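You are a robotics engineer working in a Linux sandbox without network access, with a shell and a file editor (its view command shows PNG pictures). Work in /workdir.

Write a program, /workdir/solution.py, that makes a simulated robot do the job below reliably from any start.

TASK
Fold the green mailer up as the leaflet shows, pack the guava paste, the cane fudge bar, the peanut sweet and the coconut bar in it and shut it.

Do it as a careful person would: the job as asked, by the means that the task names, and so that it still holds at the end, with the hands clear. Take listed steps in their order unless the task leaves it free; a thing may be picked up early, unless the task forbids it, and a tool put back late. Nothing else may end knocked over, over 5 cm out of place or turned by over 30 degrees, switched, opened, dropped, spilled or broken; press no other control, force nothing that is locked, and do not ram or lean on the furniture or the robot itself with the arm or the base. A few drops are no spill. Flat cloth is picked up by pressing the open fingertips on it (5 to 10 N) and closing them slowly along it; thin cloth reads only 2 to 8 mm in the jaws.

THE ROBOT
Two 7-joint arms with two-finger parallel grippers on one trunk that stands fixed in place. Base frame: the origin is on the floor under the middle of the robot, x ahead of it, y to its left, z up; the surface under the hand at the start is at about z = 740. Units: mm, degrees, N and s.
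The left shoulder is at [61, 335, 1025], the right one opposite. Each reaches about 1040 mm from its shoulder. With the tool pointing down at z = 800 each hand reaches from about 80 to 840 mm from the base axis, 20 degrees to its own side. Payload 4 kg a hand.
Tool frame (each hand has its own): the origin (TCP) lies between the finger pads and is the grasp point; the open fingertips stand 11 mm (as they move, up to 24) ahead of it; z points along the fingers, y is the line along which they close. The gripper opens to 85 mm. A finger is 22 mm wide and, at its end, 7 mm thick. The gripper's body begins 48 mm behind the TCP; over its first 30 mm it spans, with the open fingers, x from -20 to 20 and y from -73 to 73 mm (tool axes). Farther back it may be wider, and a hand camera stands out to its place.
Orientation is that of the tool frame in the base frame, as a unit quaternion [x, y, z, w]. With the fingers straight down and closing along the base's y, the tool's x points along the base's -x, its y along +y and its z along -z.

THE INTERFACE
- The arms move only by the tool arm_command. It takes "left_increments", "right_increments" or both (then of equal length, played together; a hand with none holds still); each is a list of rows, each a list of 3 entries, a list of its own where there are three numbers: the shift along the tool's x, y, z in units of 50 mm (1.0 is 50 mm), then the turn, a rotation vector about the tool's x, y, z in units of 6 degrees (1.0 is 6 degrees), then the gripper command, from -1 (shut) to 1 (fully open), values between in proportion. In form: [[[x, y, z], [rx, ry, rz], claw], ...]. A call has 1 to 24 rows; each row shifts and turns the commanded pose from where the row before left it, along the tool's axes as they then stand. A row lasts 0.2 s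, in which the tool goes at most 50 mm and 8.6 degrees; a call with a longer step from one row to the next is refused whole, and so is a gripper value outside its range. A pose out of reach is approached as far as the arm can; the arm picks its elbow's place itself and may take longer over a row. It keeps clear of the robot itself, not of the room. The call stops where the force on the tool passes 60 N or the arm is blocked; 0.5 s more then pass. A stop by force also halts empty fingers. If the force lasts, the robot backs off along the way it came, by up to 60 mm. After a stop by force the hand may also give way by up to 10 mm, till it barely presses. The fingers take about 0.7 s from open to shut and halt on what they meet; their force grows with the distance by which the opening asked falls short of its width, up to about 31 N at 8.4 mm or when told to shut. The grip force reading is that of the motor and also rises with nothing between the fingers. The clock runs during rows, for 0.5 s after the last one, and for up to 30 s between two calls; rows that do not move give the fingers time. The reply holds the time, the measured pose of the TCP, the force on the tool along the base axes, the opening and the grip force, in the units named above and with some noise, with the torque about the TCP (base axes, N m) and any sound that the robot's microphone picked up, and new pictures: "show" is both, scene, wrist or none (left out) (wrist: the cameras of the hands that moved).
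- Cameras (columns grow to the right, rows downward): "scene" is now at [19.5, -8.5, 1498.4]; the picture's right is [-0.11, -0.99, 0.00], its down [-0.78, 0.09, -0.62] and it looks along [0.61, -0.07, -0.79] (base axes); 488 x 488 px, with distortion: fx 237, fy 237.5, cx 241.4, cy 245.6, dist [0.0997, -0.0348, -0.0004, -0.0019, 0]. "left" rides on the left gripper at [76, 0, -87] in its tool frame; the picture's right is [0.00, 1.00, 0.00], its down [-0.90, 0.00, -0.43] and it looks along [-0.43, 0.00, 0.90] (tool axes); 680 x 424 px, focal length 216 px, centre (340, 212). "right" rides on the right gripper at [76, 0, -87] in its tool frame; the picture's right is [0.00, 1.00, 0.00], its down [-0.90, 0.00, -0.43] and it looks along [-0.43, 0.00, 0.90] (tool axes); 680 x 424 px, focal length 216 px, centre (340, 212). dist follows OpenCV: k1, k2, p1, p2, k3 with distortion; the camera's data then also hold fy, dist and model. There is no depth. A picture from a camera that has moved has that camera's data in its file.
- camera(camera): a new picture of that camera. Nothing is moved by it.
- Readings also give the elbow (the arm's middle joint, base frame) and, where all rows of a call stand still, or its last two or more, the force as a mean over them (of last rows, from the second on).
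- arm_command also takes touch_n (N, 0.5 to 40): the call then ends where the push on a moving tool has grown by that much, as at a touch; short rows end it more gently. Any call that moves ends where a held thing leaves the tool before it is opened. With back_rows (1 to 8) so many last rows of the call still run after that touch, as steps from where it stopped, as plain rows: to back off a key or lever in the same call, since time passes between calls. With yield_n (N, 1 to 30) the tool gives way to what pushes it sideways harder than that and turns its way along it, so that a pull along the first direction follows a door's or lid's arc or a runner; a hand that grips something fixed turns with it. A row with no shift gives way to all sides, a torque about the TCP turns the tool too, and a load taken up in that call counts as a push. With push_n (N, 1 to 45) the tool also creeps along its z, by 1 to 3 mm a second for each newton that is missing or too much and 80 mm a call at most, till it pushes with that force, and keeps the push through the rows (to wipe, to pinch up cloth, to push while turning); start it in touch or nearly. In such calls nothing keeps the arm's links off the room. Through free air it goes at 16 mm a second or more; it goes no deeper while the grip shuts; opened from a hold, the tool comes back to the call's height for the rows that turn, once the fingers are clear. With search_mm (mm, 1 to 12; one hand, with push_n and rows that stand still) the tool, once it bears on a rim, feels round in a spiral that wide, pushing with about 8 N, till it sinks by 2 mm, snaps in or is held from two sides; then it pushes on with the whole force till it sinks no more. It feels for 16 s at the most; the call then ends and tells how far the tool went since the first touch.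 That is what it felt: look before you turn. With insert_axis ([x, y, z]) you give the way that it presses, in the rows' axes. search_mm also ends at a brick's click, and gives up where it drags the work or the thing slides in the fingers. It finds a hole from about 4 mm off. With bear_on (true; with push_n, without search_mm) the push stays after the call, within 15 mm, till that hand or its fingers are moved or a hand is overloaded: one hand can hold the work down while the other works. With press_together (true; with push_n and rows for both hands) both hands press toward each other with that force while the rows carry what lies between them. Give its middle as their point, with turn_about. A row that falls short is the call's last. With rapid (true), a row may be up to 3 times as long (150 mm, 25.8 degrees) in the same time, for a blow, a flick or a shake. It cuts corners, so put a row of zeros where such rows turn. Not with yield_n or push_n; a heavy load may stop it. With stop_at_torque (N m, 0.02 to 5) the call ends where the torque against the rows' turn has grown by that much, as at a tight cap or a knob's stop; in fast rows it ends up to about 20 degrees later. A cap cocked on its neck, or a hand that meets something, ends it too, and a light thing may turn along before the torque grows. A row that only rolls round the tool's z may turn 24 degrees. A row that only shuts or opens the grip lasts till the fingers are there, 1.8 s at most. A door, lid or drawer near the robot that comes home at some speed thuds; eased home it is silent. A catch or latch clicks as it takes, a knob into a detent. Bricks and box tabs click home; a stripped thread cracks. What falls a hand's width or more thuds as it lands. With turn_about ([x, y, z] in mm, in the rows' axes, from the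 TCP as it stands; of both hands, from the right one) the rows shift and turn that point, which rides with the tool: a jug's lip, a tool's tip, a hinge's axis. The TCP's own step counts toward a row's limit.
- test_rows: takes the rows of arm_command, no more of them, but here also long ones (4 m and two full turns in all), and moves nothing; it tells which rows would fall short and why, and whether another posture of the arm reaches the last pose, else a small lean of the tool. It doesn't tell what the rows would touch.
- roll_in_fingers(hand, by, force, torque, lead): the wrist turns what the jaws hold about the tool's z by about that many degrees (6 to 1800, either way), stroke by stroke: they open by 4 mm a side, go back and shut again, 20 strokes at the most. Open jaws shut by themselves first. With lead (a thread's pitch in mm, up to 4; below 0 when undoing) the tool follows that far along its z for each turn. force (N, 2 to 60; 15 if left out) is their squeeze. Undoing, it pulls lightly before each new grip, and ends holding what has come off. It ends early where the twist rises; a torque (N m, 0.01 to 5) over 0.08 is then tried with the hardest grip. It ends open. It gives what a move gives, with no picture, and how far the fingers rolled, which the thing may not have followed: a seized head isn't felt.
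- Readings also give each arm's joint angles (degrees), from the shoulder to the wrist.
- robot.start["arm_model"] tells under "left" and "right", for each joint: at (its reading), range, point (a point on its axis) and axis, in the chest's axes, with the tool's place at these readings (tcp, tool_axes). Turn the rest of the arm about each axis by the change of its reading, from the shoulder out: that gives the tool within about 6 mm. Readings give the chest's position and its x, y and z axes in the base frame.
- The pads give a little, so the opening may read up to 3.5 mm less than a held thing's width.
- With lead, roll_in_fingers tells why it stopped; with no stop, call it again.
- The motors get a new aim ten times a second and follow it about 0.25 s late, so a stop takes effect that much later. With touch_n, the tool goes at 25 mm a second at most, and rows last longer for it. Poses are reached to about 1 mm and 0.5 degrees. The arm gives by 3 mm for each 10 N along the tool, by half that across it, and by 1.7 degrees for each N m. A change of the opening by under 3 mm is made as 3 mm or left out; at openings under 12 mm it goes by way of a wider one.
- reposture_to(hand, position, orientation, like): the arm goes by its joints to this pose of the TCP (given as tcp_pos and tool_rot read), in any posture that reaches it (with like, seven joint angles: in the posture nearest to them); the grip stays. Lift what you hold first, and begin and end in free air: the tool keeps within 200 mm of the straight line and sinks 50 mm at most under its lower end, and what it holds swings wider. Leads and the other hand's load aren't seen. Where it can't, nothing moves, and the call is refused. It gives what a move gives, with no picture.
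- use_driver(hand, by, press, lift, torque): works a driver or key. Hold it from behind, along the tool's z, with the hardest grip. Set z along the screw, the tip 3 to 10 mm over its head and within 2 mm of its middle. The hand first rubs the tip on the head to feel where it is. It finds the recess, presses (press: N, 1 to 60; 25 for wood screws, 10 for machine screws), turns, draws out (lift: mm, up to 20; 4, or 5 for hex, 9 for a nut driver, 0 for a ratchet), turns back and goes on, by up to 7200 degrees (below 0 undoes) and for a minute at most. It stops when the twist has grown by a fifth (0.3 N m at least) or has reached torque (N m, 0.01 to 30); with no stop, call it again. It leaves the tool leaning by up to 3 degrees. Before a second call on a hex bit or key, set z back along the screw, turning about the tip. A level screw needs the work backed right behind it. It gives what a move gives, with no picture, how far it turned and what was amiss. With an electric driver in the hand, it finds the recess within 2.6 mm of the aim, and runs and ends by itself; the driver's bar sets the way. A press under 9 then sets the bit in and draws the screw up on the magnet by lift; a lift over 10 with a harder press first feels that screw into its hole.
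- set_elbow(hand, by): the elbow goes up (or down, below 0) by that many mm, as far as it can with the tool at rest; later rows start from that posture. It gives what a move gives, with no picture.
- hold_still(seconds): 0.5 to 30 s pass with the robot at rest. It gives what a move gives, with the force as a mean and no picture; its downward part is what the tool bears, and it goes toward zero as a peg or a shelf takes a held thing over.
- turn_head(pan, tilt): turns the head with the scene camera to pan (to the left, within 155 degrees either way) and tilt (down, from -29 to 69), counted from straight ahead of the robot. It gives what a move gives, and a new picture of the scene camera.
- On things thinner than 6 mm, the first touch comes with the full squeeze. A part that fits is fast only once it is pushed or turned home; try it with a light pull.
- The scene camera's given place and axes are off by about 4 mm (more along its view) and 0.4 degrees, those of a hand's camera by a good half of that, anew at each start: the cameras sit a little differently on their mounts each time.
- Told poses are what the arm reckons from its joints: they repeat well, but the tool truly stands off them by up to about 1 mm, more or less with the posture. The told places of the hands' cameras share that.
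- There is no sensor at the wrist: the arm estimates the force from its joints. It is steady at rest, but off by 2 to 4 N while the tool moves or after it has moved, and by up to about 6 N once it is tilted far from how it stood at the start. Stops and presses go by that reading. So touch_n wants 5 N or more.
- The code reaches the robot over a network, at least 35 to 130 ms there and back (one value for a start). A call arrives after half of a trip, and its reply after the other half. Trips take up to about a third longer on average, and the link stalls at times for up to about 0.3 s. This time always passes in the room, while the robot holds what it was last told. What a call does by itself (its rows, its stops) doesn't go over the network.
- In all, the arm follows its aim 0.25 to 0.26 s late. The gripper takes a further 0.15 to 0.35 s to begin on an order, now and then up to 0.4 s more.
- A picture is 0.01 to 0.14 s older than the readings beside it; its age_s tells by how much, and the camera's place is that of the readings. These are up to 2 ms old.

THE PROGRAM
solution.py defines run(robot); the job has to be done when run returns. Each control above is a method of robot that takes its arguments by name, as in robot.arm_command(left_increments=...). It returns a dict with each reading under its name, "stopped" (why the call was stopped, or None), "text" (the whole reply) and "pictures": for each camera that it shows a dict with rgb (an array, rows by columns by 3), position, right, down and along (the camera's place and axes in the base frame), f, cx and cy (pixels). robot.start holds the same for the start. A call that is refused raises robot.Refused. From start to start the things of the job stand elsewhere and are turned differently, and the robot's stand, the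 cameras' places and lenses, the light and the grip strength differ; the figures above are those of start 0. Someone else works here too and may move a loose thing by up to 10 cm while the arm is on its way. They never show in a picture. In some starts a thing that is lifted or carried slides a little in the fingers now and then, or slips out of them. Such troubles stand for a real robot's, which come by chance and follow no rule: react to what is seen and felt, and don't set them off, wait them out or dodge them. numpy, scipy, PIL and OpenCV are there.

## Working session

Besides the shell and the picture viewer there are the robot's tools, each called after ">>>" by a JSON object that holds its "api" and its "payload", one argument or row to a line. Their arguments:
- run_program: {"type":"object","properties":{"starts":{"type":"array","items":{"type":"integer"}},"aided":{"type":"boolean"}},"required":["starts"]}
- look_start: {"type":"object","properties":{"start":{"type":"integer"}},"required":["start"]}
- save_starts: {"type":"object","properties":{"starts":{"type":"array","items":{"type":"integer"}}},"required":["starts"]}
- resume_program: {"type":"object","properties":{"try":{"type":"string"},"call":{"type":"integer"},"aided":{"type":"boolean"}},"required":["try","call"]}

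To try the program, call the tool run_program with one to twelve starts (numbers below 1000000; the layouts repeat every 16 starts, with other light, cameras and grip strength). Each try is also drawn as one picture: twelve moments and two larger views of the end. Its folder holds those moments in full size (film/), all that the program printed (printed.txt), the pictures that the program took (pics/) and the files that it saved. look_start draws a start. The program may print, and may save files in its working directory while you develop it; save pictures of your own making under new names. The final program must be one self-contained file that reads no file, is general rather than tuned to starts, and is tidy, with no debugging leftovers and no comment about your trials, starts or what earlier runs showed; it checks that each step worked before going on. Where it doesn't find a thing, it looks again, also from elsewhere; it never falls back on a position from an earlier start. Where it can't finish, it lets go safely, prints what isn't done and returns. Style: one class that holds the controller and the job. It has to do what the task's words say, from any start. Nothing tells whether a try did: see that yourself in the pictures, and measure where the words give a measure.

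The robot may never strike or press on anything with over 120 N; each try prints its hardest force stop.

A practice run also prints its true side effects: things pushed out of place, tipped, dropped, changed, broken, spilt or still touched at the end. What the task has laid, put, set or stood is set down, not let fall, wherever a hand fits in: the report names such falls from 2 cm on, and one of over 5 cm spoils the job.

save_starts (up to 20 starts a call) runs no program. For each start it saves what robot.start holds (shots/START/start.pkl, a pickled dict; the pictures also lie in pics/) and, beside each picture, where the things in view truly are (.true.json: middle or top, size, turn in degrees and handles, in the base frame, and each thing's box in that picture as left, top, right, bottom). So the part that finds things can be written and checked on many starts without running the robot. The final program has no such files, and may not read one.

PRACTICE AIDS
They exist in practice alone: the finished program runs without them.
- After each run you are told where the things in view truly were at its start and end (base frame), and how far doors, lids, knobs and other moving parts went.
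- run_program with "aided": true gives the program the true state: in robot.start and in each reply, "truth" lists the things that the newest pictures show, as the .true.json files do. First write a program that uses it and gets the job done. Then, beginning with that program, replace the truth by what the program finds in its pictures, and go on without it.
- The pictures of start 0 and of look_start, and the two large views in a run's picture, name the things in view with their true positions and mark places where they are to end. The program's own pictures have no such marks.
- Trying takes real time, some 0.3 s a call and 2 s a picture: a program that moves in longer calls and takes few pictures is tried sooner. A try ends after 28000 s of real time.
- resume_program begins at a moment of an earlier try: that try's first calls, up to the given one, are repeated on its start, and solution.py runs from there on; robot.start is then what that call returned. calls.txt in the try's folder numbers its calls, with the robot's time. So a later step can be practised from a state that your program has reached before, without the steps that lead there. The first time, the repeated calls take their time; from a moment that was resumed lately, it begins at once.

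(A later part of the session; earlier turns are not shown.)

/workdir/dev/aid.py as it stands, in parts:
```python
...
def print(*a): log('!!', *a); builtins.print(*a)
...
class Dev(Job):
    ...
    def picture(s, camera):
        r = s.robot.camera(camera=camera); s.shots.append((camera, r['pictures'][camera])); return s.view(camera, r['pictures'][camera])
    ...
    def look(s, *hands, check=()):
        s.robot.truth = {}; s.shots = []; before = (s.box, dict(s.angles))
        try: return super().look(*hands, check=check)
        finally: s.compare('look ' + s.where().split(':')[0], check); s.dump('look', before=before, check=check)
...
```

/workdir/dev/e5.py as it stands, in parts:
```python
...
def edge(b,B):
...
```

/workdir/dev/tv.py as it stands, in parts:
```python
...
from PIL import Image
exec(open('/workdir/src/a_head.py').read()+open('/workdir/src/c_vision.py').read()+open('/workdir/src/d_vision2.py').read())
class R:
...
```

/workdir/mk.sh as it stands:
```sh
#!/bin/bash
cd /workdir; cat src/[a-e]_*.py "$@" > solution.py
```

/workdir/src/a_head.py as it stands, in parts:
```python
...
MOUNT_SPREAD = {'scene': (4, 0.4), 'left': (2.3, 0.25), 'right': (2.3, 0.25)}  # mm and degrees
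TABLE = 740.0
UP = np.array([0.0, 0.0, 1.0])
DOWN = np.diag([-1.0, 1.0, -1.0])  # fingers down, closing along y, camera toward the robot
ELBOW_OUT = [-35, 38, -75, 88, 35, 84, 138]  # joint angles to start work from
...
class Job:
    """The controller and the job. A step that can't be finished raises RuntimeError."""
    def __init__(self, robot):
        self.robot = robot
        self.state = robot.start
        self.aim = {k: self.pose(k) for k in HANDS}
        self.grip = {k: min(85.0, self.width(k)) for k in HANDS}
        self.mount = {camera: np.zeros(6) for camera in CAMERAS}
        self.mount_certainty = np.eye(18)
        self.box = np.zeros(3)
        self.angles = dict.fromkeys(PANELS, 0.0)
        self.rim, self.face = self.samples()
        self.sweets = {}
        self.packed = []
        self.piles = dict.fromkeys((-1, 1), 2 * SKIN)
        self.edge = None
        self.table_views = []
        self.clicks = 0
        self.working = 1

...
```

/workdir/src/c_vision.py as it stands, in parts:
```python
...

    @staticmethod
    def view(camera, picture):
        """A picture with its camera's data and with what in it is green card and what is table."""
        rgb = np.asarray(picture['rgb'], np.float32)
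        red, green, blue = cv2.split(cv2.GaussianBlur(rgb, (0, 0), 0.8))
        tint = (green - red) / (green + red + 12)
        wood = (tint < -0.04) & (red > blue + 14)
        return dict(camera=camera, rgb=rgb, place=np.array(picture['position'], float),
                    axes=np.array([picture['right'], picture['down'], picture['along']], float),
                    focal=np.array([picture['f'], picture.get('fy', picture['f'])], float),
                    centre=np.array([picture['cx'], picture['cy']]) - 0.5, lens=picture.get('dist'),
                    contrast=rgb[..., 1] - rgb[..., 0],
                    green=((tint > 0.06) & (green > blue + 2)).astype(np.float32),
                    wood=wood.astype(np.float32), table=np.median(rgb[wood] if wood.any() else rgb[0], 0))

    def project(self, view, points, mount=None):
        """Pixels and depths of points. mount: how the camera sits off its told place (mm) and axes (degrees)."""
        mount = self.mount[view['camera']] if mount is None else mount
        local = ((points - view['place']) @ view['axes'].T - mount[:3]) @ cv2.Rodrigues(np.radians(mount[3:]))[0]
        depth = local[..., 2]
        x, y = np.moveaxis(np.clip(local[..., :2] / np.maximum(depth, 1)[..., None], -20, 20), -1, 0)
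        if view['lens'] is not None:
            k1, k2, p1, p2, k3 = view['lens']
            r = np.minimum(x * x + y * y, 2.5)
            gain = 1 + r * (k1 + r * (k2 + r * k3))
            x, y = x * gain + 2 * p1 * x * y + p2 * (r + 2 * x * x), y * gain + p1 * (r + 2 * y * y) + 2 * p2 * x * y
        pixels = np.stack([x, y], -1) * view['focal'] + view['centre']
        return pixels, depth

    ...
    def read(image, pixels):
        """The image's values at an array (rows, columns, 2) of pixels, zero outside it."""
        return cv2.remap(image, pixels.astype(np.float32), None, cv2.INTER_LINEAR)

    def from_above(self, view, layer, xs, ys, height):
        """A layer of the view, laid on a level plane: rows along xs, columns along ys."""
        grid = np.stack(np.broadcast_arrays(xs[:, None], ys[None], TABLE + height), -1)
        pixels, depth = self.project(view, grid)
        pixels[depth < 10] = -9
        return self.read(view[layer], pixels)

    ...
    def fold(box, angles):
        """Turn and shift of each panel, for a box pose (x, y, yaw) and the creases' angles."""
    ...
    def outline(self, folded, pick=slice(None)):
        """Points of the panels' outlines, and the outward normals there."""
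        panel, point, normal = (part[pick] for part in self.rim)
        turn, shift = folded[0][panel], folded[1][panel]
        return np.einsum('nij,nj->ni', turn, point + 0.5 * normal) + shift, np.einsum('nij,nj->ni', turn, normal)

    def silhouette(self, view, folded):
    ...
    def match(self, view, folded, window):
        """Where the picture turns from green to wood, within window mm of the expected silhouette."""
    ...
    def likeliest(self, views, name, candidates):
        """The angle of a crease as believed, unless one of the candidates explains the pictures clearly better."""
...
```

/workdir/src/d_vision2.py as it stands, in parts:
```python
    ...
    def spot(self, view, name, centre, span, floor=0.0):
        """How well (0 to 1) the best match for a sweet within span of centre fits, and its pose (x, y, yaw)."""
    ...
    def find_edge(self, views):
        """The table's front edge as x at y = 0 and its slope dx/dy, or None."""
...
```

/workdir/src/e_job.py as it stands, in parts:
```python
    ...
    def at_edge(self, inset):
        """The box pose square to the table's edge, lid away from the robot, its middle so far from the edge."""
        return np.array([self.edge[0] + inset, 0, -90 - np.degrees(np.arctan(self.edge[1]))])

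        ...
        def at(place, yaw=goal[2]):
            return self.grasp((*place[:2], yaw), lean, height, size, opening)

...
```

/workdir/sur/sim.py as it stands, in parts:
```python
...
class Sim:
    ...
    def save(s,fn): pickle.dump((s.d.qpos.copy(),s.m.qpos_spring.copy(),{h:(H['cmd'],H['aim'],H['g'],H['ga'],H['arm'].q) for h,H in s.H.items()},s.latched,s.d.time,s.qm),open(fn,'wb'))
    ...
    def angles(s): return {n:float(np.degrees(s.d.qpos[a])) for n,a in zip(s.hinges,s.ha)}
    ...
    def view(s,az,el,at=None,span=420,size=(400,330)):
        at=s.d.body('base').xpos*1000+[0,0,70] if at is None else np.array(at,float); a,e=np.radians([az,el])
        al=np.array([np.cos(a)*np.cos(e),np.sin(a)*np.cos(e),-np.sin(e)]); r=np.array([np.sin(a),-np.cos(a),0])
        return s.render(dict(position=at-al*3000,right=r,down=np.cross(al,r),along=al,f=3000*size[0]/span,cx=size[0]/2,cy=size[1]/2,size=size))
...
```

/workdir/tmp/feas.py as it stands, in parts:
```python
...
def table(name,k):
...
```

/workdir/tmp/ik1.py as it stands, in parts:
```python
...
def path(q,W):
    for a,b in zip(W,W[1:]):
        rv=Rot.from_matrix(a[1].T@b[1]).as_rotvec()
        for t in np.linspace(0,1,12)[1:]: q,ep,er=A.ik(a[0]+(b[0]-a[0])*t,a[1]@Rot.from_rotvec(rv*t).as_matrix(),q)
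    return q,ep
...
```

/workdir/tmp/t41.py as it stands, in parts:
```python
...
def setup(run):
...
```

View /workdir/tmp/m.png

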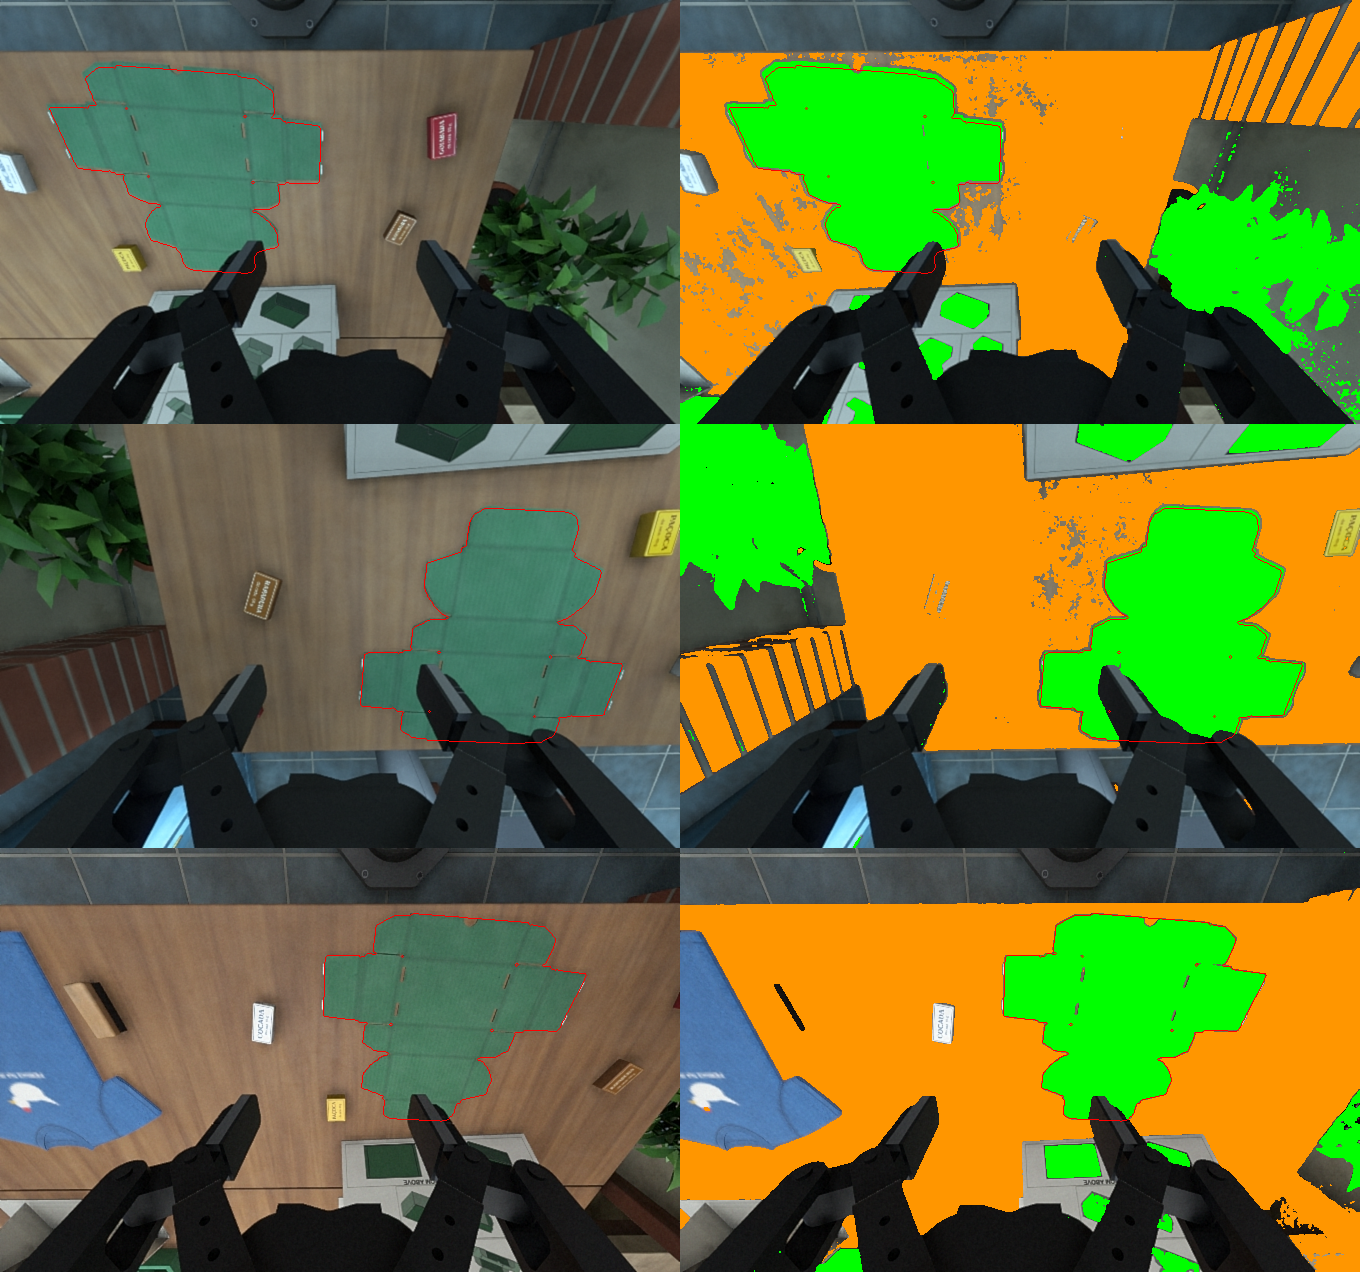

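```bash
cd /workdir && ls shots 2>/dev/null | tr '\n' ' '; ls -d runs/*/pics | wc -l; ls -d runs/*/pics | tr '\n' ' ' | cut -c1-1500; cat > tmp/t43.py <<'EOF'
import sys; sys.path.insert(0,'tmp')
from t41 import *
for d in sorted(glob.glob('runs/048_*')):
    r,J,groups,pic=setup(d[5:])
    full=[g for g in groups if len(g)==3]
    s=d[-3:]
    for c in S.CAMERAS:
        s+=' | '+c[0]
        for g in full[:2]:
            v=J.view(c,pic(g[c])); t=v['table']; gr=np.median(v['rgb'][(J.silhouette(v,J.fold(J.box,J.angles))>0)&(v['green']>0)],0)
            s+=f" {t[0]/t[1]:.2f},{t[2]/t[1]:.2f},{t[1]:.0f} n={len(J.match(v,J.fold(J.box,J.angles),8)[0]):3d}"
    print(s)
EOF
python3 tmp/t43.py
```

```text
0 1 10 11 12 13 14 15 2 3 4 5 6 7 8 9 15
runs/046_start134/pics runs/047_start125/pics runs/047_start132/pics runs/048_start144/pics runs/048_start145/pics runs/048_start146/pics runs/048_start147/pics runs/048_start148/pics runs/048_start149/pics runs/048_start150/pics runs/048_start151/pics runs/048_start152/pics runs/048_start153/pics runs/048_start154/pics runs/048_start155/pics 
144 | s 1.20,0.80,97 n=302 1.17,0.81,102 n=300 | l 1.39,0.70,108 n=311 1.41,0.70,103 n=286 | r 1.34,0.71,148 n=302 1.35,0.70,153 n=288
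145 | s 1.30,0.74,110 n=269 1.32,0.75,107 n=269 | l 1.36,0.70,117 n=280 1.43,0.70,114 n=274 | r 1.27,0.73,124 n=268 1.28,0.73,138 n=277
146 | s 1.30,0.76,90 n=261 1.33,0.77,86 n=265 | l 1.29,0.76,96 n=287 1.31,0.74,91 n=295 | r 1.22,0.80,98 n=281 1.24,0.79,101 n=295
147 | s 1.29,0.81,90 n=304 1.34,0.80,89 n=302 | l 1.37,0.71,101 n=294 1.42,0.72,102 n=293 | r 1.30,0.76,123 n=302 1.30,0.76,126 n=300
148 | s 1.31,0.79,90 n=293 1.33,0.78,87 n=297 | l 1.13,0.82,107 n=  0 1.13,0.82,99 n=  0 | r 1.28,0.78,107 n=297 1.28,0.78,117 n=300
149 | s 1.28,0.77,87 n=284 1.29,0.77,86 n=285 | l 1.45,0.67,89 n=267 1.49,0.68,85 n=263 | r 1.39,0.71,101 n=300 1.40,0.70,91 n=304
150 | s 1.33,0.76,98 n=288 1.35,0.75,97 n=290 | l 1.37,0.70,103 n=274 1.39,0.69,104 n=282 | r 1.39,0.71,114 n=289 1.40,0.70,105 n=279
151 | s 1.29,0.79,90 n=300 1.31,0.80,88 n=300 | l 1.30,0.78,99 n=279 1.32,0.78,98 n=246 | r 1.36,0.75,112 n=295 1.37,0.74,103 n=297
152 | s 1.31,0.77,102 n=284 1.34,0.77,98 n=288 | l 1.28,0.74,106 n=293 1.28,0.72,102 n=286 | r 1.27,0.76,116 n=294 1.27,0.75,123 n=277
153 | s 1.26,0.76,101 n=265 1.30,0.76,98 n=266 | l 1.33,0.74,109 n=275 1.34,0.73,108 n=285 | r 1.24,0.78,152 n=249 1.24,0.77,160 n=255
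154 | s 1.24,0.76,103 n=295 1.28,0.76,102 n=293 | l 1.36,0.72,104 n=284 1.41,0.69,107 n=298 | r 1.40,0.70,106 n=301 1.40,0.69,105 n=300
155 | s 1.18,0.75,100 n=265 1.21,0.75,100 n=265 | l 1.27,0.75,122 n=267 1.28,0.74,122 n=240 | r 1.31,0.73,140 n=265 1.31,0.73,147 n=259
```

```bash
cd /workdir && cp solution.py tmp/solution_048.py && rm -rf tmp/src_048 && cp -r src tmp/src_048 && python3 - <<'EOF'
import re
p='src/c_vision.py'; s=open(p).read()
old=s[s.index("    @staticmethod\n    def view(camera, picture):"):s.index("        red, green, blue = cv2.split(cv2.GaussianBlur(rgb")]
new='''    @staticmethod
    def colour_balance(rgb):
        """The gains that take a camera's colour cast away, from the brown of the table in its picture."""
        red, green, blue = cv2.split(rgb)
        brown = (red > green) & (green > blue + 5)
        return WOOD / np.median(rgb[brown] / green[brown, None], 0) if brown.any() else np.ones(3, np.float32)

    def view(self, camera, picture):
        """A picture with its camera's data and with what in it is green card and what is table."""
        rgb = np.asarray(picture['rgb'], np.float32)
        if camera not in self.gains:
            self.gains[camera] = self.colour_balance(rgb)
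        rgb = rgb * self.gains[camera]
'''
s=s.replace(old,new); open(p,'w').write(s)
p='src/a_head.py'; s=open(p).read()
s=s.replace("TABLE = 740.0\n","TABLE = 740.0\nWOOD = np.float32([1.32, 1, 0.75])  # the table's red, green and blue in neutral light\n")
s=s.replace("        self.mount_certainty = np.eye(18)\n","        self.mount_certainty = np.eye(18)\n        self.gains = {}\n")
open(p,'w').write(s)
EOF
./mk.sh; grep -n "self.view(\|\.view(" src/*.py dev/aid.py; sed -i 's/^    print(s)/    print(s,[g.round(2).tolist()[::2] for g in J.gains.values()])/' tmp/t43.py; python3 tmp/t43.py | sed 's/\(\.[0-9][0-9]\)[0-9]*/\1/g'
```

```text
src/c_vision.py:4:        return self.view(camera, self.robot.camera(camera=camera)['pictures'][camera])
dev/aid.py:43:        r = s.robot.camera(camera=camera); s.shots.append((camera, r['pictures'][camera])); return s.view(camera, r['pictures'][camera])
dev/aid.py:53:        if s.shots: o.append('gw %.2f,%.3f' % tuple(s.cover([s.view(*x) for x in s.shots], [s.box])[:, 0]))
144 | s 1.31,0.77,102 n= 31 1.30,0.79,104 n= 30 | l 1.36,0.75,108 n=310 1.36,0.73,103 n=286 | r 1.33,0.74,148 n=300 1.34,0.74,155 n=285 [[1.15, 0.92], [0.98, 1.05], [0.99, 1.04]]
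145 | s 1.28,0.78,127 n=296 1.28,0.79,127 n=295 | l 1.32,0.74,115 n=282 1.36,0.73,114 n=277 | r 1.32,0.75,124 n=273 1.33,0.75,138 n=278 [[1.14, 0.95], [0.95, 1.05], [1.03, 1.02]]
146 | s 1.27,0.76,90 n=295 1.30,0.74,88 n=296 | l 1.33,0.73,95 n=289 1.34,0.72,90 n=298 | r 1.32,0.75,98 n=302 1.33,0.76,101 n=310 [[1.09, 0.93], [1.02, 0.97], [1.07, 0.95]]
147 | s 1.34,0.77,111 n=233 1.36,0.76,114 n=233 | l 1.33,0.73,100 n=298 1.36,0.74,101 n=289 | r 1.32,0.76,123 n=305 1.33,0.75,126 n=301 [[1.14, 0.91], [0.95, 1.02], [1.01, 0.99]]
148 | s 1.32,0.76,107 n=252 1.30,0.78,109 n=245 | l 1.33,0.76,107 n=283 1.33,0.73,99 n=279 | r 1.32,0.76,106 n=303 1.32,0.76,117 n=301 [[1.17, 0.89], [1.19, 0.91], [1.02, 0.97]]
149 | s 1.38,0.76,105 n=185 1.35,0.77,108 n=187 | l 1.35,0.74,87 n=286 1.35,0.73,84 n=283 | r 1.33,0.76,101 n=299 1.34,0.74,90 n=306 [[1.17, 0.92], [0.88, 1.10], [0.94, 1.05]]
150 | s 1.46,0.72,102 n= 73 1.48,0.73,103 n= 77 | l 1.33,0.74,102 n=277 1.35,0.74,104 n=281 | r 1.33,0.75,114 n=292 1.34,0.74,105 n=277 [[1.16, 0.91], [0.95, 1.05], [0.95, 1.04]]
151 | s 1.37,0.76,106 n=209 1.38,0.75,110 n=207 | l 1.33,0.74,98 n=286 1.34,0.73,98 n=246 | r 1.33,0.76,112 n=296 1.34,0.75,103 n=297 [[1.15, 0.89], [1.02, 0.94], [0.98, 1.00]]
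152 | s 1.26,0.79,113 n=294 1.25,0.79,114 n=297 | l 1.34,0.75,105 n=300 1.35,0.74,101 n=296 | r 1.32,0.76,116 n=302 1.33,0.75,123 n=279 [[1.12, 0.93], [1.04, 1.01], [1.04, 1.0]]
153 | s 1.30,0.79,101 n=226 1.30,0.81,104 n=226 | l 1.34,0.74,108 n=276 1.36,0.74,108 n=284 | r 1.32,0.76,151 n=276 1.32,0.75,159 n=269 [[1.17, 0.93], [1.00, 1.00], [1.05, 0.97]]
154 | s 1.42,0.71,104 n= 94 1.44,0.71,106 n= 86 | l 1.31,0.74,103 n=285 1.35,0.73,106 n=299 | r 1.32,0.75,107 n=298 1.34,0.73,105 n=306 [[1.16, 0.92], [0.95, 1.04], [0.95, 1.08]]
155 | s 1.36,0.75,104 n=111 1.34,0.76,107 n=118 | l 1.35,0.76,113 n=278 1.35,0.73,122 n=250 | r 1.32,0.74,140 n=265 1.32,0.74,147 n=258 [[1.19, 0.93], [1.05, 0.99], [1.00, 1.01]]
```

```bash
cd /workdir && python3 - <<'EOF'
p='src/c_vision.py'; s=open(p).read()
old=s[s.index("    @staticmethod\n    def colour_balance(rgb):"):s.index("    def project(self")]
new='''    def colour_balance(self, view):
        """The gains that take a camera's colour cast away, from the brown of the table in its view."""
        colours = self.from_above(view, 'rgb', np.arange(480.0, 760, 4), np.arange(-400.0, 400, 4), 0).reshape(-1, 3)
        brown = colours[(colours[:, 0] > colours[:, 1]) & (colours[:, 1] > colours[:, 2] + 5)]
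        if not len(brown):
            raise RuntimeError('the table is not in view')
        return WOOD / np.median(brown / brown[:, [1]], 0)

    def view(self, camera, picture):
        """A picture with its camera's data and with what in it is green card and what is table."""
        view = dict(camera=camera, rgb=np.asarray(picture['rgb'], np.float32),
                    place=np.array(picture['position'], float),
                    axes=np.array([picture['right'], picture['down'], picture['along']], float),
                    focal=np.array([picture['f'], picture.get('fy', picture['f'])], float),
                    centre=np.array([picture['cx'], picture['cy']]) - 0.5, lens=picture.get('dist'))
        if camera not in self.gains:
            self.gains[camera] = self.colour_balance(view)
        rgb = view['rgb'] * self.gains[camera]
        red, green, blue = cv2.split(cv2.GaussianBlur(rgb, (0, 0), 0.8))
        tint = (green - red) / (green + red + 12)
        wood = (tint < -0.04) & (red > blue + 14)
        return dict(view, rgb=rgb, contrast=rgb[..., 1] - rgb[..., 0],
                    green=((tint > 0.06) & (green > blue + 2)).astype(np.float32),
                    wood=wood.astype(np.float32), table=np.median(rgb[wood] if wood.any() else rgb[0], 0))

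'''
s=s.replace(old,new); open(p,'w').write(s)
EOF
./mk.sh; python3 tmp/t43.py | sed 's/\(\.[0-9][0-9]\)[0-9]*/\1/g'
```

```text
144 | s 1.26,0.80,97 n=298 1.25,0.79,101 n=297 | l 1.33,0.75,110 n=310 1.34,0.74,103 n=284 | r 1.28,0.76,149 n=299 1.29,0.75,156 n=279 [[0.93, 1.08], [0.95, 1.08], [0.95, 1.07]]
145 | s 1.29,0.78,106 n=290 1.31,0.78,105 n=293 | l 1.34,0.75,114 n=282 1.35,0.74,114 n=278 | r 1.33,0.75,124 n=272 1.33,0.75,138 n=278 [[1.04, 1.01], [0.94, 1.05], [1.03, 1.01]]
146 | s 1.32,0.78,89 n=279 1.34,0.76,86 n=286 | l 1.33,0.74,95 n=289 1.34,0.73,90 n=298 | r 1.32,0.75,98 n=301 1.33,0.76,101 n=310 [[1.04, 0.99], [1.01, 0.98], [1.08, 0.94]]
147 | s 1.30,0.80,90 n=304 1.35,0.79,88 n=301 | l 1.33,0.74,100 n=299 1.36,0.74,101 n=288 | r 1.30,0.78,123 n=302 1.30,0.76,126 n=301 [[0.99, 0.99], [0.94, 1.03], [1.0, 1.0]]
148 | s 1.30,0.79,87 n=297 1.32,0.77,85 n=301 | l 1.34,0.74,107 n=285 1.34,0.73,99 n=281 | r 1.30,0.76,107 n=301 1.31,0.76,117 n=300 [[1.01, 0.98], [1.19, 0.89], [1.01, 0.98]]
149 | s 1.33,0.78,87 n=281 1.34,0.77,85 n=283 | l 1.33,0.75,87 n=287 1.34,0.74,84 n=283 | r 1.32,0.76,101 n=298 1.33,0.74,90 n=306 [[0.98, 1.00], [0.88, 1.11], [0.93, 1.05]]
150 | s 1.34,0.77,92 n=286 1.35,0.77,89 n=283 | l 1.33,0.74,102 n=276 1.34,0.74,104 n=280 | r 1.32,0.77,114 n=286 1.32,0.75,105 n=276 [[0.93, 1.07], [0.95, 1.07], [0.93, 1.07]]
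151 | s 1.30,0.78,93 n=297 1.33,0.77,91 n=298 | l 1.33,0.75,98 n=285 1.33,0.75,98 n=245 | r 1.29,0.78,113 n=294 1.31,0.77,103 n=293 [[0.97, 1.0], [1.01, 0.95], [0.94, 1.03]]
152 | s 1.32,0.79,95 n=293 1.33,0.78,93 n=296 | l 1.34,0.75,105 n=300 1.35,0.74,101 n=296 | r 1.33,0.76,116 n=302 1.33,0.75,123 n=279 [[1.04, 0.99], [1.04, 1.01], [1.04, 1.0]]
153 | s 1.26,0.80,94 n=269 1.28,0.80,92 n=267 | l 1.35,0.75,108 n=277 1.36,0.74,108 n=284 | r 1.33,0.75,151 n=277 1.33,0.74,159 n=268 [[1.02, 1.01], [1.00, 1.00], [1.07, 0.95]]
154 | s 1.26,0.81,96 n=298 1.31,0.80,95 n=295 | l 1.31,0.75,103 n=283 1.35,0.74,106 n=299 | r 1.31,0.76,107 n=299 1.32,0.75,105 n=305 [[0.95, 1.05], [0.94, 1.05], [0.93, 1.11]]
155 | s 1.19,0.79,101 n=262 1.20,0.79,101 n=259 | l 1.34,0.76,114 n=278 1.34,0.74,122 n=250 | r 1.29,0.76,140 n=259 1.30,0.76,147 n=258 [[0.99, 1.07], [1.04, 1.0], [0.98, 1.03]]
```

```bash
cd /workdir && cat > tmp/t44.py <<'EOF'
import sys; sys.path.insert(0,'tmp')
import t41, importlib
from t41 import *
import solution_048 as O
N=t41.S
from multiprocessing import Pool
def one(d):
    cv2.setNumThreads(1)
    out=[]
    for M in (O,N):
        t41.S=M
        r,J,groups,pic=setup(d[5:])
        full=[g for g in groups if len(g)==3]
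        views=[J.view(c,pic(g[c])) for g in full[:2] for c in M.CAMERAS]
        J.edge=J.find_edge(views[1:3])
        s=f"{d[-3:]} box {J.box.round(1)} edge {J.edge[0]:.1f},{J.edge[1]:.3f}"
        for name in M.SWEETS:
            sc,p=max((J.spot(v,name,(J.edge[0]+260,0),(240,560)) for v in views if v['camera']!='scene'),key=lambda m:m[0])
            J.sweets[name]=p
            s+=f" | {sc:.2f} {None if p is None else p.round().astype(int)}"
        out.append(s)
    return '\n'.join(out)
with Pool(6) as P:
    for s in P.imap(one,sorted(glob.glob('runs/04[678]_*'))): print(s)
EOF
nproc; time python3 tmp/t44.py
```

```text
2
134 box [837.3 -77.9 -44.4] edge 409.0,0.000 | 0.78 [598  22   0] | 0.82 [598 -37 180] | 0.93 [ 581 -139    0] | 0.96 [ 477 -283    3]
134 box [831.8 -78.9 -48.2] edge 409.5,0.001 | 0.79 [597  22   0] | 0.82 [597 -36 180] | 0.93 [ 581 -139    0] | 0.96 [ 477 -283    3]
125 box [542.4 -45.1 -76.3] edge 411.3,0.004 | 0.83 [698 324  16] | 0.84 [565 276  42] | 0.96 [ 735 -255  109] | 0.96 [ 631 -357  172]
125 box [542.4 -45.1 -76.3] edge 411.4,0.004 | 0.83 [698 324  16] | 0.84 [565 276  42] | 0.96 [ 735 -255  109] | 0.96 [ 631 -357  172]
132 box [540.4 -25.4 -93.7] edge 410.9,-0.002 | 0.84 [527 385 191] | 0.85 [696 337 157] | 0.95 [ 769 -222    1] | 0.95 [ 585 -346  169]
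132 box [540.4 -25.4 -93.7] edge 410.6,-0.003 | 0.84 [527 385 191] | 0.86 [696 337 158] | 0.95 [ 769 -222    1] | 0.95 [ 585 -346  169]
144 box [ 631.6 -126.5    7.4] edge 412.4,0.002 | 0.78 [752 182 194] | 0.84 [513 287 346] | 0.91 [ 564 -462  140] | 0.91 [ 685 -408  142]
144 box [ 631.6 -126.5    7.4] edge 412.3,0.001 | 0.78 [752 182 194] | 0.84 [513 287 346] | 0.91 [ 564 -462  140] | 0.91 [ 685 -408  142]
145 box [523.5  13.  -85.7] edge 411.6,-0.000 | 0.84 [561 277 100] | 0.85 [724 349 107] | 0.92 [ 516 -384   11] | 0.95 [ 612 -310  109]
145 box [523.5  12.9 -85.7] edge 411.8,-0.000 | 0.84 [561 277 100] | 0.85 [724 349 107] | 0.92 [ 516 -384   11] | 0.95 [ 612 -310  109]
146 box [ 568.8   10.3 -103. ] edge 411.9,-0.003 | 0.83 [513 286 119] | 0.83 [716 413 204] | 0.95 [ 747 -202   34] | 0.94 [ 655 -415   96]
146 box [ 568.8   10.3 -103. ] edge 411.6,-0.002 | 0.83 [513 286 119] | 0.83 [716 413 204] | 0.95 [ 747 -202   34] | 0.94 [ 655 -415   96]
147 box [543.7 -52.6 -79.7] edge 411.8,-0.002 | 0.74 [770 220 327] | 0.84 [482 334 289] | 0.92 [ 730 -284   26] | 0.96 [ 592 -328  134]
147 box [543.6 -52.6 -79.7] edge 411.9,-0.003 | 0.74 [770 220 327] | 0.84 [482 334 289] | 0.92 [ 730 -284   26] | 0.96 [ 592 -328  134]
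148 box [542.8 -28.3 -93.7] edge 411.5,-0.011 | 0.81 [523 384 191] | 0.85 [700 335 158] | 0.96 [ 772 -224    1] | 0.97 [ 587 -349  169]
148 box [542.1 -28.3 -93.5] edge 412.4,-0.006 | 0.80 [527 383 191] | 0.85 [697 334 158] | 0.96 [ 772 -224    1] | 0.97 [ 588 -349  169]
149 box [ 558.4  -17.9 -108.4] edge 411.0,0.000 | 0.83 [643 394 259] | 0.83 [816 177 247] | 0.94 [ 482 -312  133] | 0.96 [ 742 -302   82]
149 box [ 558.5  -17.9 -108.4] edge 411.1,-0.001 | 0.83 [643 394 259] | 0.83 [816 177 247] | 0.94 [ 482 -312  132] | 0.96 [ 742 -302   82]
150 box [649.7 -66.1  57.2] edge 412.1,-0.001 | 0.76 [517 295 157] | 0.80 [654 260 169] | 0.94 [ 701 -321   29] | 0.97 [ 480 -284    4]
150 box [649.7 -66.1  57.2] edge 412.3,-0.001 | 0.76 [517 295 157] | 0.80 [654 260 169] | 0.94 [ 701 -321   29] | 0.97 [ 480 -284    4]
151 box [ 573.4 -114.3  -74.5] edge 412.1,-0.004 | 0.83 [535 185 301] | 0.78 [714 203  14] | 0.96 [ 523 -349  136] | 0.97 [ 775 -356  112]
151 box [ 573.4 -114.3  -74.5] edge 412.2,-0.004 | 0.83 [535 185 301] | 0.77 [714 201  14] | 0.96 [ 523 -349  136] | 0.97 [ 775 -356  111]
152 box [578.8 -10.7 -53.5] edge 412.1,0.002 | 0.87 [803 298 296] | 0.85 [596 223  67] | 0.92 [ 598 -327  136] | 0.96 [ 471 -268   77]
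152 box [578.8 -10.7 -53.5] edge 411.9,0.002 | 0.87 [803 298 296] | 0.85 [597 223  67] | 0.92 [ 598 -327  136] | 0.96 [ 471 -268   77]
153 box [581.8  44.3 -85.6] edge 411.0,0.002 | 0.82 [639 300 255] | 0.85 [463 251 164] | 0.90 [ 742 -168  155] | 0.92 [ 765 -375    6]
153 box [581.7  44.2 -85.6] edge 410.8,0.002 | 0.82 [639 300 255] | 0.85 [463 251 164] | 0.90 [ 742 -168  155] | 0.92 [ 765 -375    6]
154 box [570.2 -45.9 -86.9] edge 411.8,0.001 | 0.61 [525 336 271] | 0.70 [772 318 270] | 0.94 [ 505 -362  149] | 0.97 [ 770 -268  137]
154 box [570.3 -45.8 -86.9] edge 411.9,0.000 | 0.61 [525 336 271] | 0.70 [772 318 270] | 0.94 [ 505 -362  149] | 0.97 [ 770 -268  137]
155 box [ 569.2 -105.9 -111.2] edge 459.2,0.003 | 0.75 [831 140 242] | 0.85 [631 189 262] | 0.90 [ 634 -470  104] | 0.93 [ 826 -415   19]
155 box [ 569.2 -105.8 -111.2] edge 459.2,0.004 | 0.75 [831 140 242] | 0.85 [631 189 262] | 0.90 [ 634 -470  104] | 0.93 [ 826 -415   19]
real	4m33.493s
user	8m32.045s
sys	0m21.371s
```

```bash
cd /workdir && cat > tmp/t45.py <<'EOF'
import sys; sys.path.insert(0,'tmp')
from t41 import *
from multiprocessing import Pool
def one(d):
    cv2.setNumThreads(1)
    r,J,groups,pic=setup(d[5:])
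    full=[g for g in groups if len(g)==3]
    views=[J.view(c,pic(g[c])) for g in full[:2] for c in S.CAMERAS]
    J.edge=J.find_edge(views[1:3])
    # first group with scene+right only = after the back wall
    i=next(i for i,g in enumerate(groups) if set(g)=={'scene','right'})
    J.box=J.at_edge(50); r.m=groups[i-1]; J.look(1,-1)
    log=[d[-3:]]
    def lk(views,name,cands):
        values=[]
        for view in views:
            pa=(np.linalg.norm(view['place']-J.at(0,0,30))/view['focal'][0])**2
            values.append((1.4*view['green']-0.6*view['wood']-0.4)*min(pa,3))
        def sc(a):
            f=J.fold(J.box,{**J.angles,name:a}); return sum(v[J.silhouette(w,f)>0].sum() for w,v in zip(views,values))
        b=sc(J.angles[name]); log.append(f"{name if isinstance(name,str) else name[0][0]+str(name[1])}:{max(sc(a) for a in range(-10,51,10))-b:.0f}")
        return S.Job.likeliest(J,views,name,cands)
    J.likeliest=lk
    J.angles['back']=85; r.m=groups[i]; J.look(1,check=['back'])
    J.angles['front']=86; r.m=groups[i+1]; J.look(1,check=['front'])
    n=[('back ear',1),('front ear',1)]; J.angles.update(dict.fromkeys(n,90)); r.m=groups[i+2]; J.look(1,check=n)
    r.m=groups[i+3]; J.look(-1)
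    n=[('back ear',-1),('front ear',-1)]; J.angles.update(dict.fromkeys(n,90)); r.m=groups[i+4]; J.look(-1,check=n)
    return ' '.join(log)+f"  F{J.angles['front']:.0f} B{J.angles['back']:.0f} {J.box.round(1)}"
with Pool(6) as P:
    for s in P.imap(one,sorted(glob.glob('runs/048_*'))): print(s)
EOF
time python3 tmp/t45.py
```

```text
144 back:-47800 front:-8752 front:-8749 b1:-103 f1:-14 b1:-101 f1:0 b-1:-104 f-1:-18  F84 B76 [ 4.629e+02  1.000e-01 -8.870e+01]
145 back:-47681 back:-47737 front:-8624 front:-8621 b1:-125 f1:48 b1:-125 f1:2 b-1:-151 f-1:-32 b-1:-151 f-1:-29  F86 B74 [462.5   1.2 -89.9]
146 back:-47498 back:-47508 front:-8634 front:-8639 b1:-115 f1:123 b1:-112 f1:2 b-1:-111 f-1:-9  F85 B76 [463.7   2.6 -89.3]
147 back:-47427 back:-47380 front:-8638 front:-8634 b1:-138 f1:108 b1:-138 f1:7 b-1:-148 f-1:-11  F85 B76 [461.    0.9 -89.3]
148 back:-47802 back:-47883 front:-7749 front:-7749 b1:-110 f1:271 b1:-104 f1:292 b-1:-118 f-1:-11  F85 B76 [461.4   3.8 -89. ]
149 back:-46758 back:-46737 front:-8628 front:-8619 b1:-114 f1:138 b1:-114 f1:2 b-1:-109 f-1:-25  F84 B76 [462.6   4.2 -90.7]
150 back:-46897 back:-46908 front:-7766 b1:-119 f1:12 b1:-119 f1:11 b-1:-87 f-1:2  F104 B76 [463.5   1.2 -89.1]
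151 back:-47422 back:-47488 front:-8410 front:-8410 b1:-132 f1:140 b1:-134 f1:2 b-1:-137 f-1:6  F85 B77 [462.6   1.9 -89.3]
152 back:-47002 front:-8445 front:-8440 b1:-108 f1:18 b1:-108 f1:2 b-1:-115 f-1:2  F103 B78 [463.3   2.6 -89.3]
153 back:-45689 back:-45667 front:-8157 front:-8164 b1:-115 f1:130 b1:-120 f1:14 b-1:-142 f-1:8  F79 B76 [461.5   2.7 -89.6]
154 back:-47127 back:-47132 front:-8627 front:-8620 b1:-122 f1:-1 b1:-120 f1:2 b-1:-139 f-1:-11  F84 B75 [462.9   2.4 -89.4]
155 back:-48568 back:-48561 front:-9639 front:-9622 b1:-117 f1:2 b1:-117 f1:2 b-1:-109 f-1:0 b-1:-108 f-1:0  F106 B76 [509.3   3.2 -89.9]
real	0m21.610s
user	0m37.444s
sys	0m4.309s
```

```bash
cd /workdir && python3 - <<'EOF'
s=open('tmp/t45.py').read()
s=s.replace("""    n=[('back ear',1),('front ear',1)]; J.angles""","""    keep=dict(J.angles); log.append('|UNTURNED R'); n=[('back ear',1),('front ear',1)]; J.angles.update(dict.fromkeys(n,90)); J.look(1,check=n); J.angles=keep; log.append('|turned')
    n=[('back ear',1),('front ear',1)]; J.angles""")
s=s.replace("""    r.m=groups[i+3]; J.look(-1)
""","""    r.m=groups[i+3]; J.look(-1)
    keep=dict(J.angles); log.append('|UNTURNED L'); n=[('back ear',-1),('front ear',-1)]; J.angles.update(dict.fromkeys(n,90)); J.look(-1,check=n); J.angles=keep; log.append('|turned')
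""").replace("    J.angles['back']=85;","    J.angles['back']=85;").replace("return ' '.join(log)","return ' '.join(x for x in log if not x.startswith(('back','front')))")
open('tmp/t46.py','w').write(s)
EOF
python3 tmp/t46.py
```

```text
144 |UNTURNED R b1:1710 f1:1524 |turned b1:-103 f1:-11 b1:-101 f1:0 |UNTURNED L b-1:1980 f-1:2617 |turned b-1:-102 f-1:-18  F84 B76 [ 4.629e+02  1.000e-01 -8.870e+01]
145 |UNTURNED R b1:1844 f1:1934 |turned b1:-125 f1:48 b1:-125 f1:2 |UNTURNED L b-1:2250 f-1:2430 |turned b-1:-151 f-1:-32 b-1:-151 f-1:-32  F86 B74 [462.5   1.2 -89.9]
146 |UNTURNED R b1:1828 f1:1726 b1:1828 f1:1726 |turned b1:-115 f1:123 b1:-112 f1:2 |UNTURNED L b-1:2136 f-1:2683 |turned b-1:-113 f-1:-9  F85 B76 [463.7   2.6 -89.3]
147 |UNTURNED R b1:1907 f1:1886 b1:1834 f1:1886 |turned b1:-138 f1:108 b1:-138 f1:7 |UNTURNED L b-1:2012 f-1:2588 |turned b-1:-148 f-1:-11  F85 B76 [461.    0.9 -89.3]
148 |UNTURNED R b1:1749 f1:1711 |turned b1:-89 f1:499 b1:-108 f1:273 |UNTURNED L b-1:2165 f-1:2462 |turned b-1:-118 f-1:-11  F85 B76 [461.4   3.8 -89. ]
149 |UNTURNED R b1:1862 f1:1793 b1:1862 f1:1793 |turned b1:-114 f1:138 b1:-114 f1:2 |UNTURNED L b-1:2293 f-1:2772 |turned b-1:-109 f-1:-23  F84 B76 [462.6   4.2 -90.7]
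150 |UNTURNED R b1:1844 f1:1753 |turned b1:-119 f1:12 b1:-119 f1:11 |UNTURNED L b-1:2183 f-1:93 |turned b-1:-87 f-1:2  F104 B76 [463.5   1.2 -89.1]
151 |UNTURNED R b1:1712 f1:1743 |turned b1:-132 f1:140 b1:-134 f1:2 |UNTURNED L b-1:2158 f-1:2487 |turned b-1:-137 f-1:5  F85 B77 [462.6   1.9 -89.3]
152 |UNTURNED R b1:1676 f1:1709 |turned b1:-108 f1:2 b1:-108 f1:2 |UNTURNED L b-1:2024 f-1:86 |turned b-1:-115 f-1:2  F103 B78 [463.3   2.6 -89.3]
153 |UNTURNED R b1:1436 f1:1861 b1:1438 f1:1875 |turned b1:-115 f1:134 b1:-120 f1:14 |UNTURNED L b-1:2038 f-1:3428 |turned b-1:-142 f-1:8  F79 B76 [461.5   2.7 -89.6]
154 |UNTURNED R b1:1885 f1:1749 b1:1891 f1:1748 |turned b1:-117 f1:-1 b1:-120 f1:2 |UNTURNED L b-1:2068 f-1:2496 |turned b-1:-139 f-1:-11  F84 B75 [462.9   2.4 -89.4]
155 |UNTURNED R b1:1671 f1:1668 b1:1671 f1:1668 |turned b1:-117 f1:2 b1:-117 f1:2 |UNTURNED L b-1:1882 f-1:153 |turned b-1:-108 f-1:0 b-1:-109 f-1:0  F106 B76 [509.3   3.2 -89.9]
```

```bash
cd /workdir && cat > tmp/t47.py <<'EOF'
import sys; sys.path.insert(0,'tmp')
from t41 import *
rows=[]
for d in ('048_start150','048_start148','048_start144'):
    r,J,groups,pic=setup(d)
    full=[g for g in groups if len(g)==3]
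    views=[J.view(c,pic(g[c])) for g in full[:2] for c in S.CAMERAS]
    J.edge=J.find_edge(views[1:3])
    i=next(i for i,g in enumerate(groups) if set(g)=={'scene','right'})
    J.box=J.at_edge(50); r.m=groups[i-1]; J.look(1,-1)
    def show(cam):
        v=J.picture(cam); im=np.clip(v['rgb']*1.4,0,255).astype(np.uint8).copy()
        f=J.fold(J.box,J.angles); z=4 if cam=='scene' else 2
        im=cv2.resize(im,None,fx=z,fy=z,interpolation=cv2.INTER_CUBIC)
        px,_=J.project(v,J.outline(f)[0])
        fi=list(S.PANELS).index('front')
        for p in px[J.rim[0]==fi]: cv2.circle(im,tuple(int(a) for a in (p+.5)*z),1,(255,0,0),-1)
        pick,seen,_,_=J.match(v,f,5)
        for p,k in zip(seen,pick): cv2.circle(im,tuple(int(a) for a in (p+.5)*z),2,(255,255,0) if J.rim[0][k]==fi else (0,255,255),-1)
        c=((px[J.rim[0]==fi].mean(0))*z).astype(int); x=max(0,min(c[0]-260,im.shape[1]-520)); y=max(0,c[1]-130)
        im=im[y:y+300,x:x+520].copy(); cv2.putText(im,f"{d[-3:]} {cam} F{J.angles['front']:.0f}",(5,20),0,0.6,(255,255,255),2); return im
    J.angles['back']=85; r.m=groups[i]; J.look(1,check=['back'])
    J.angles['front']=86; r.m=groups[i+1]; J.look(1,check=['front']); print(d,J.angles['front'])
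    n=[('back ear',1),('front ear',1)]; J.angles.update(dict.fromkeys(n,90)); r.m=groups[i+2]; J.look(1,check=n); print(J.angles['front'])
    row=[show('scene'),show('right')]
    r.m=groups[i+3]; J.look(-1); print(J.angles['front']); row.append(show('left'))
    rows.append(np.hstack(row))
Image.fromarray(np.vstack(rows)).save('tmp/m.png')
EOF
python3 tmp/t47.py
```

```text
048_start150 89.33168187453549
104.05919172229437
104.0433163793488
048_start148 88.6112325213843
93.78153354712455
85.04876278857061
048_start144 88.88887294963554
82.32677193712057
84.56589128135087
```

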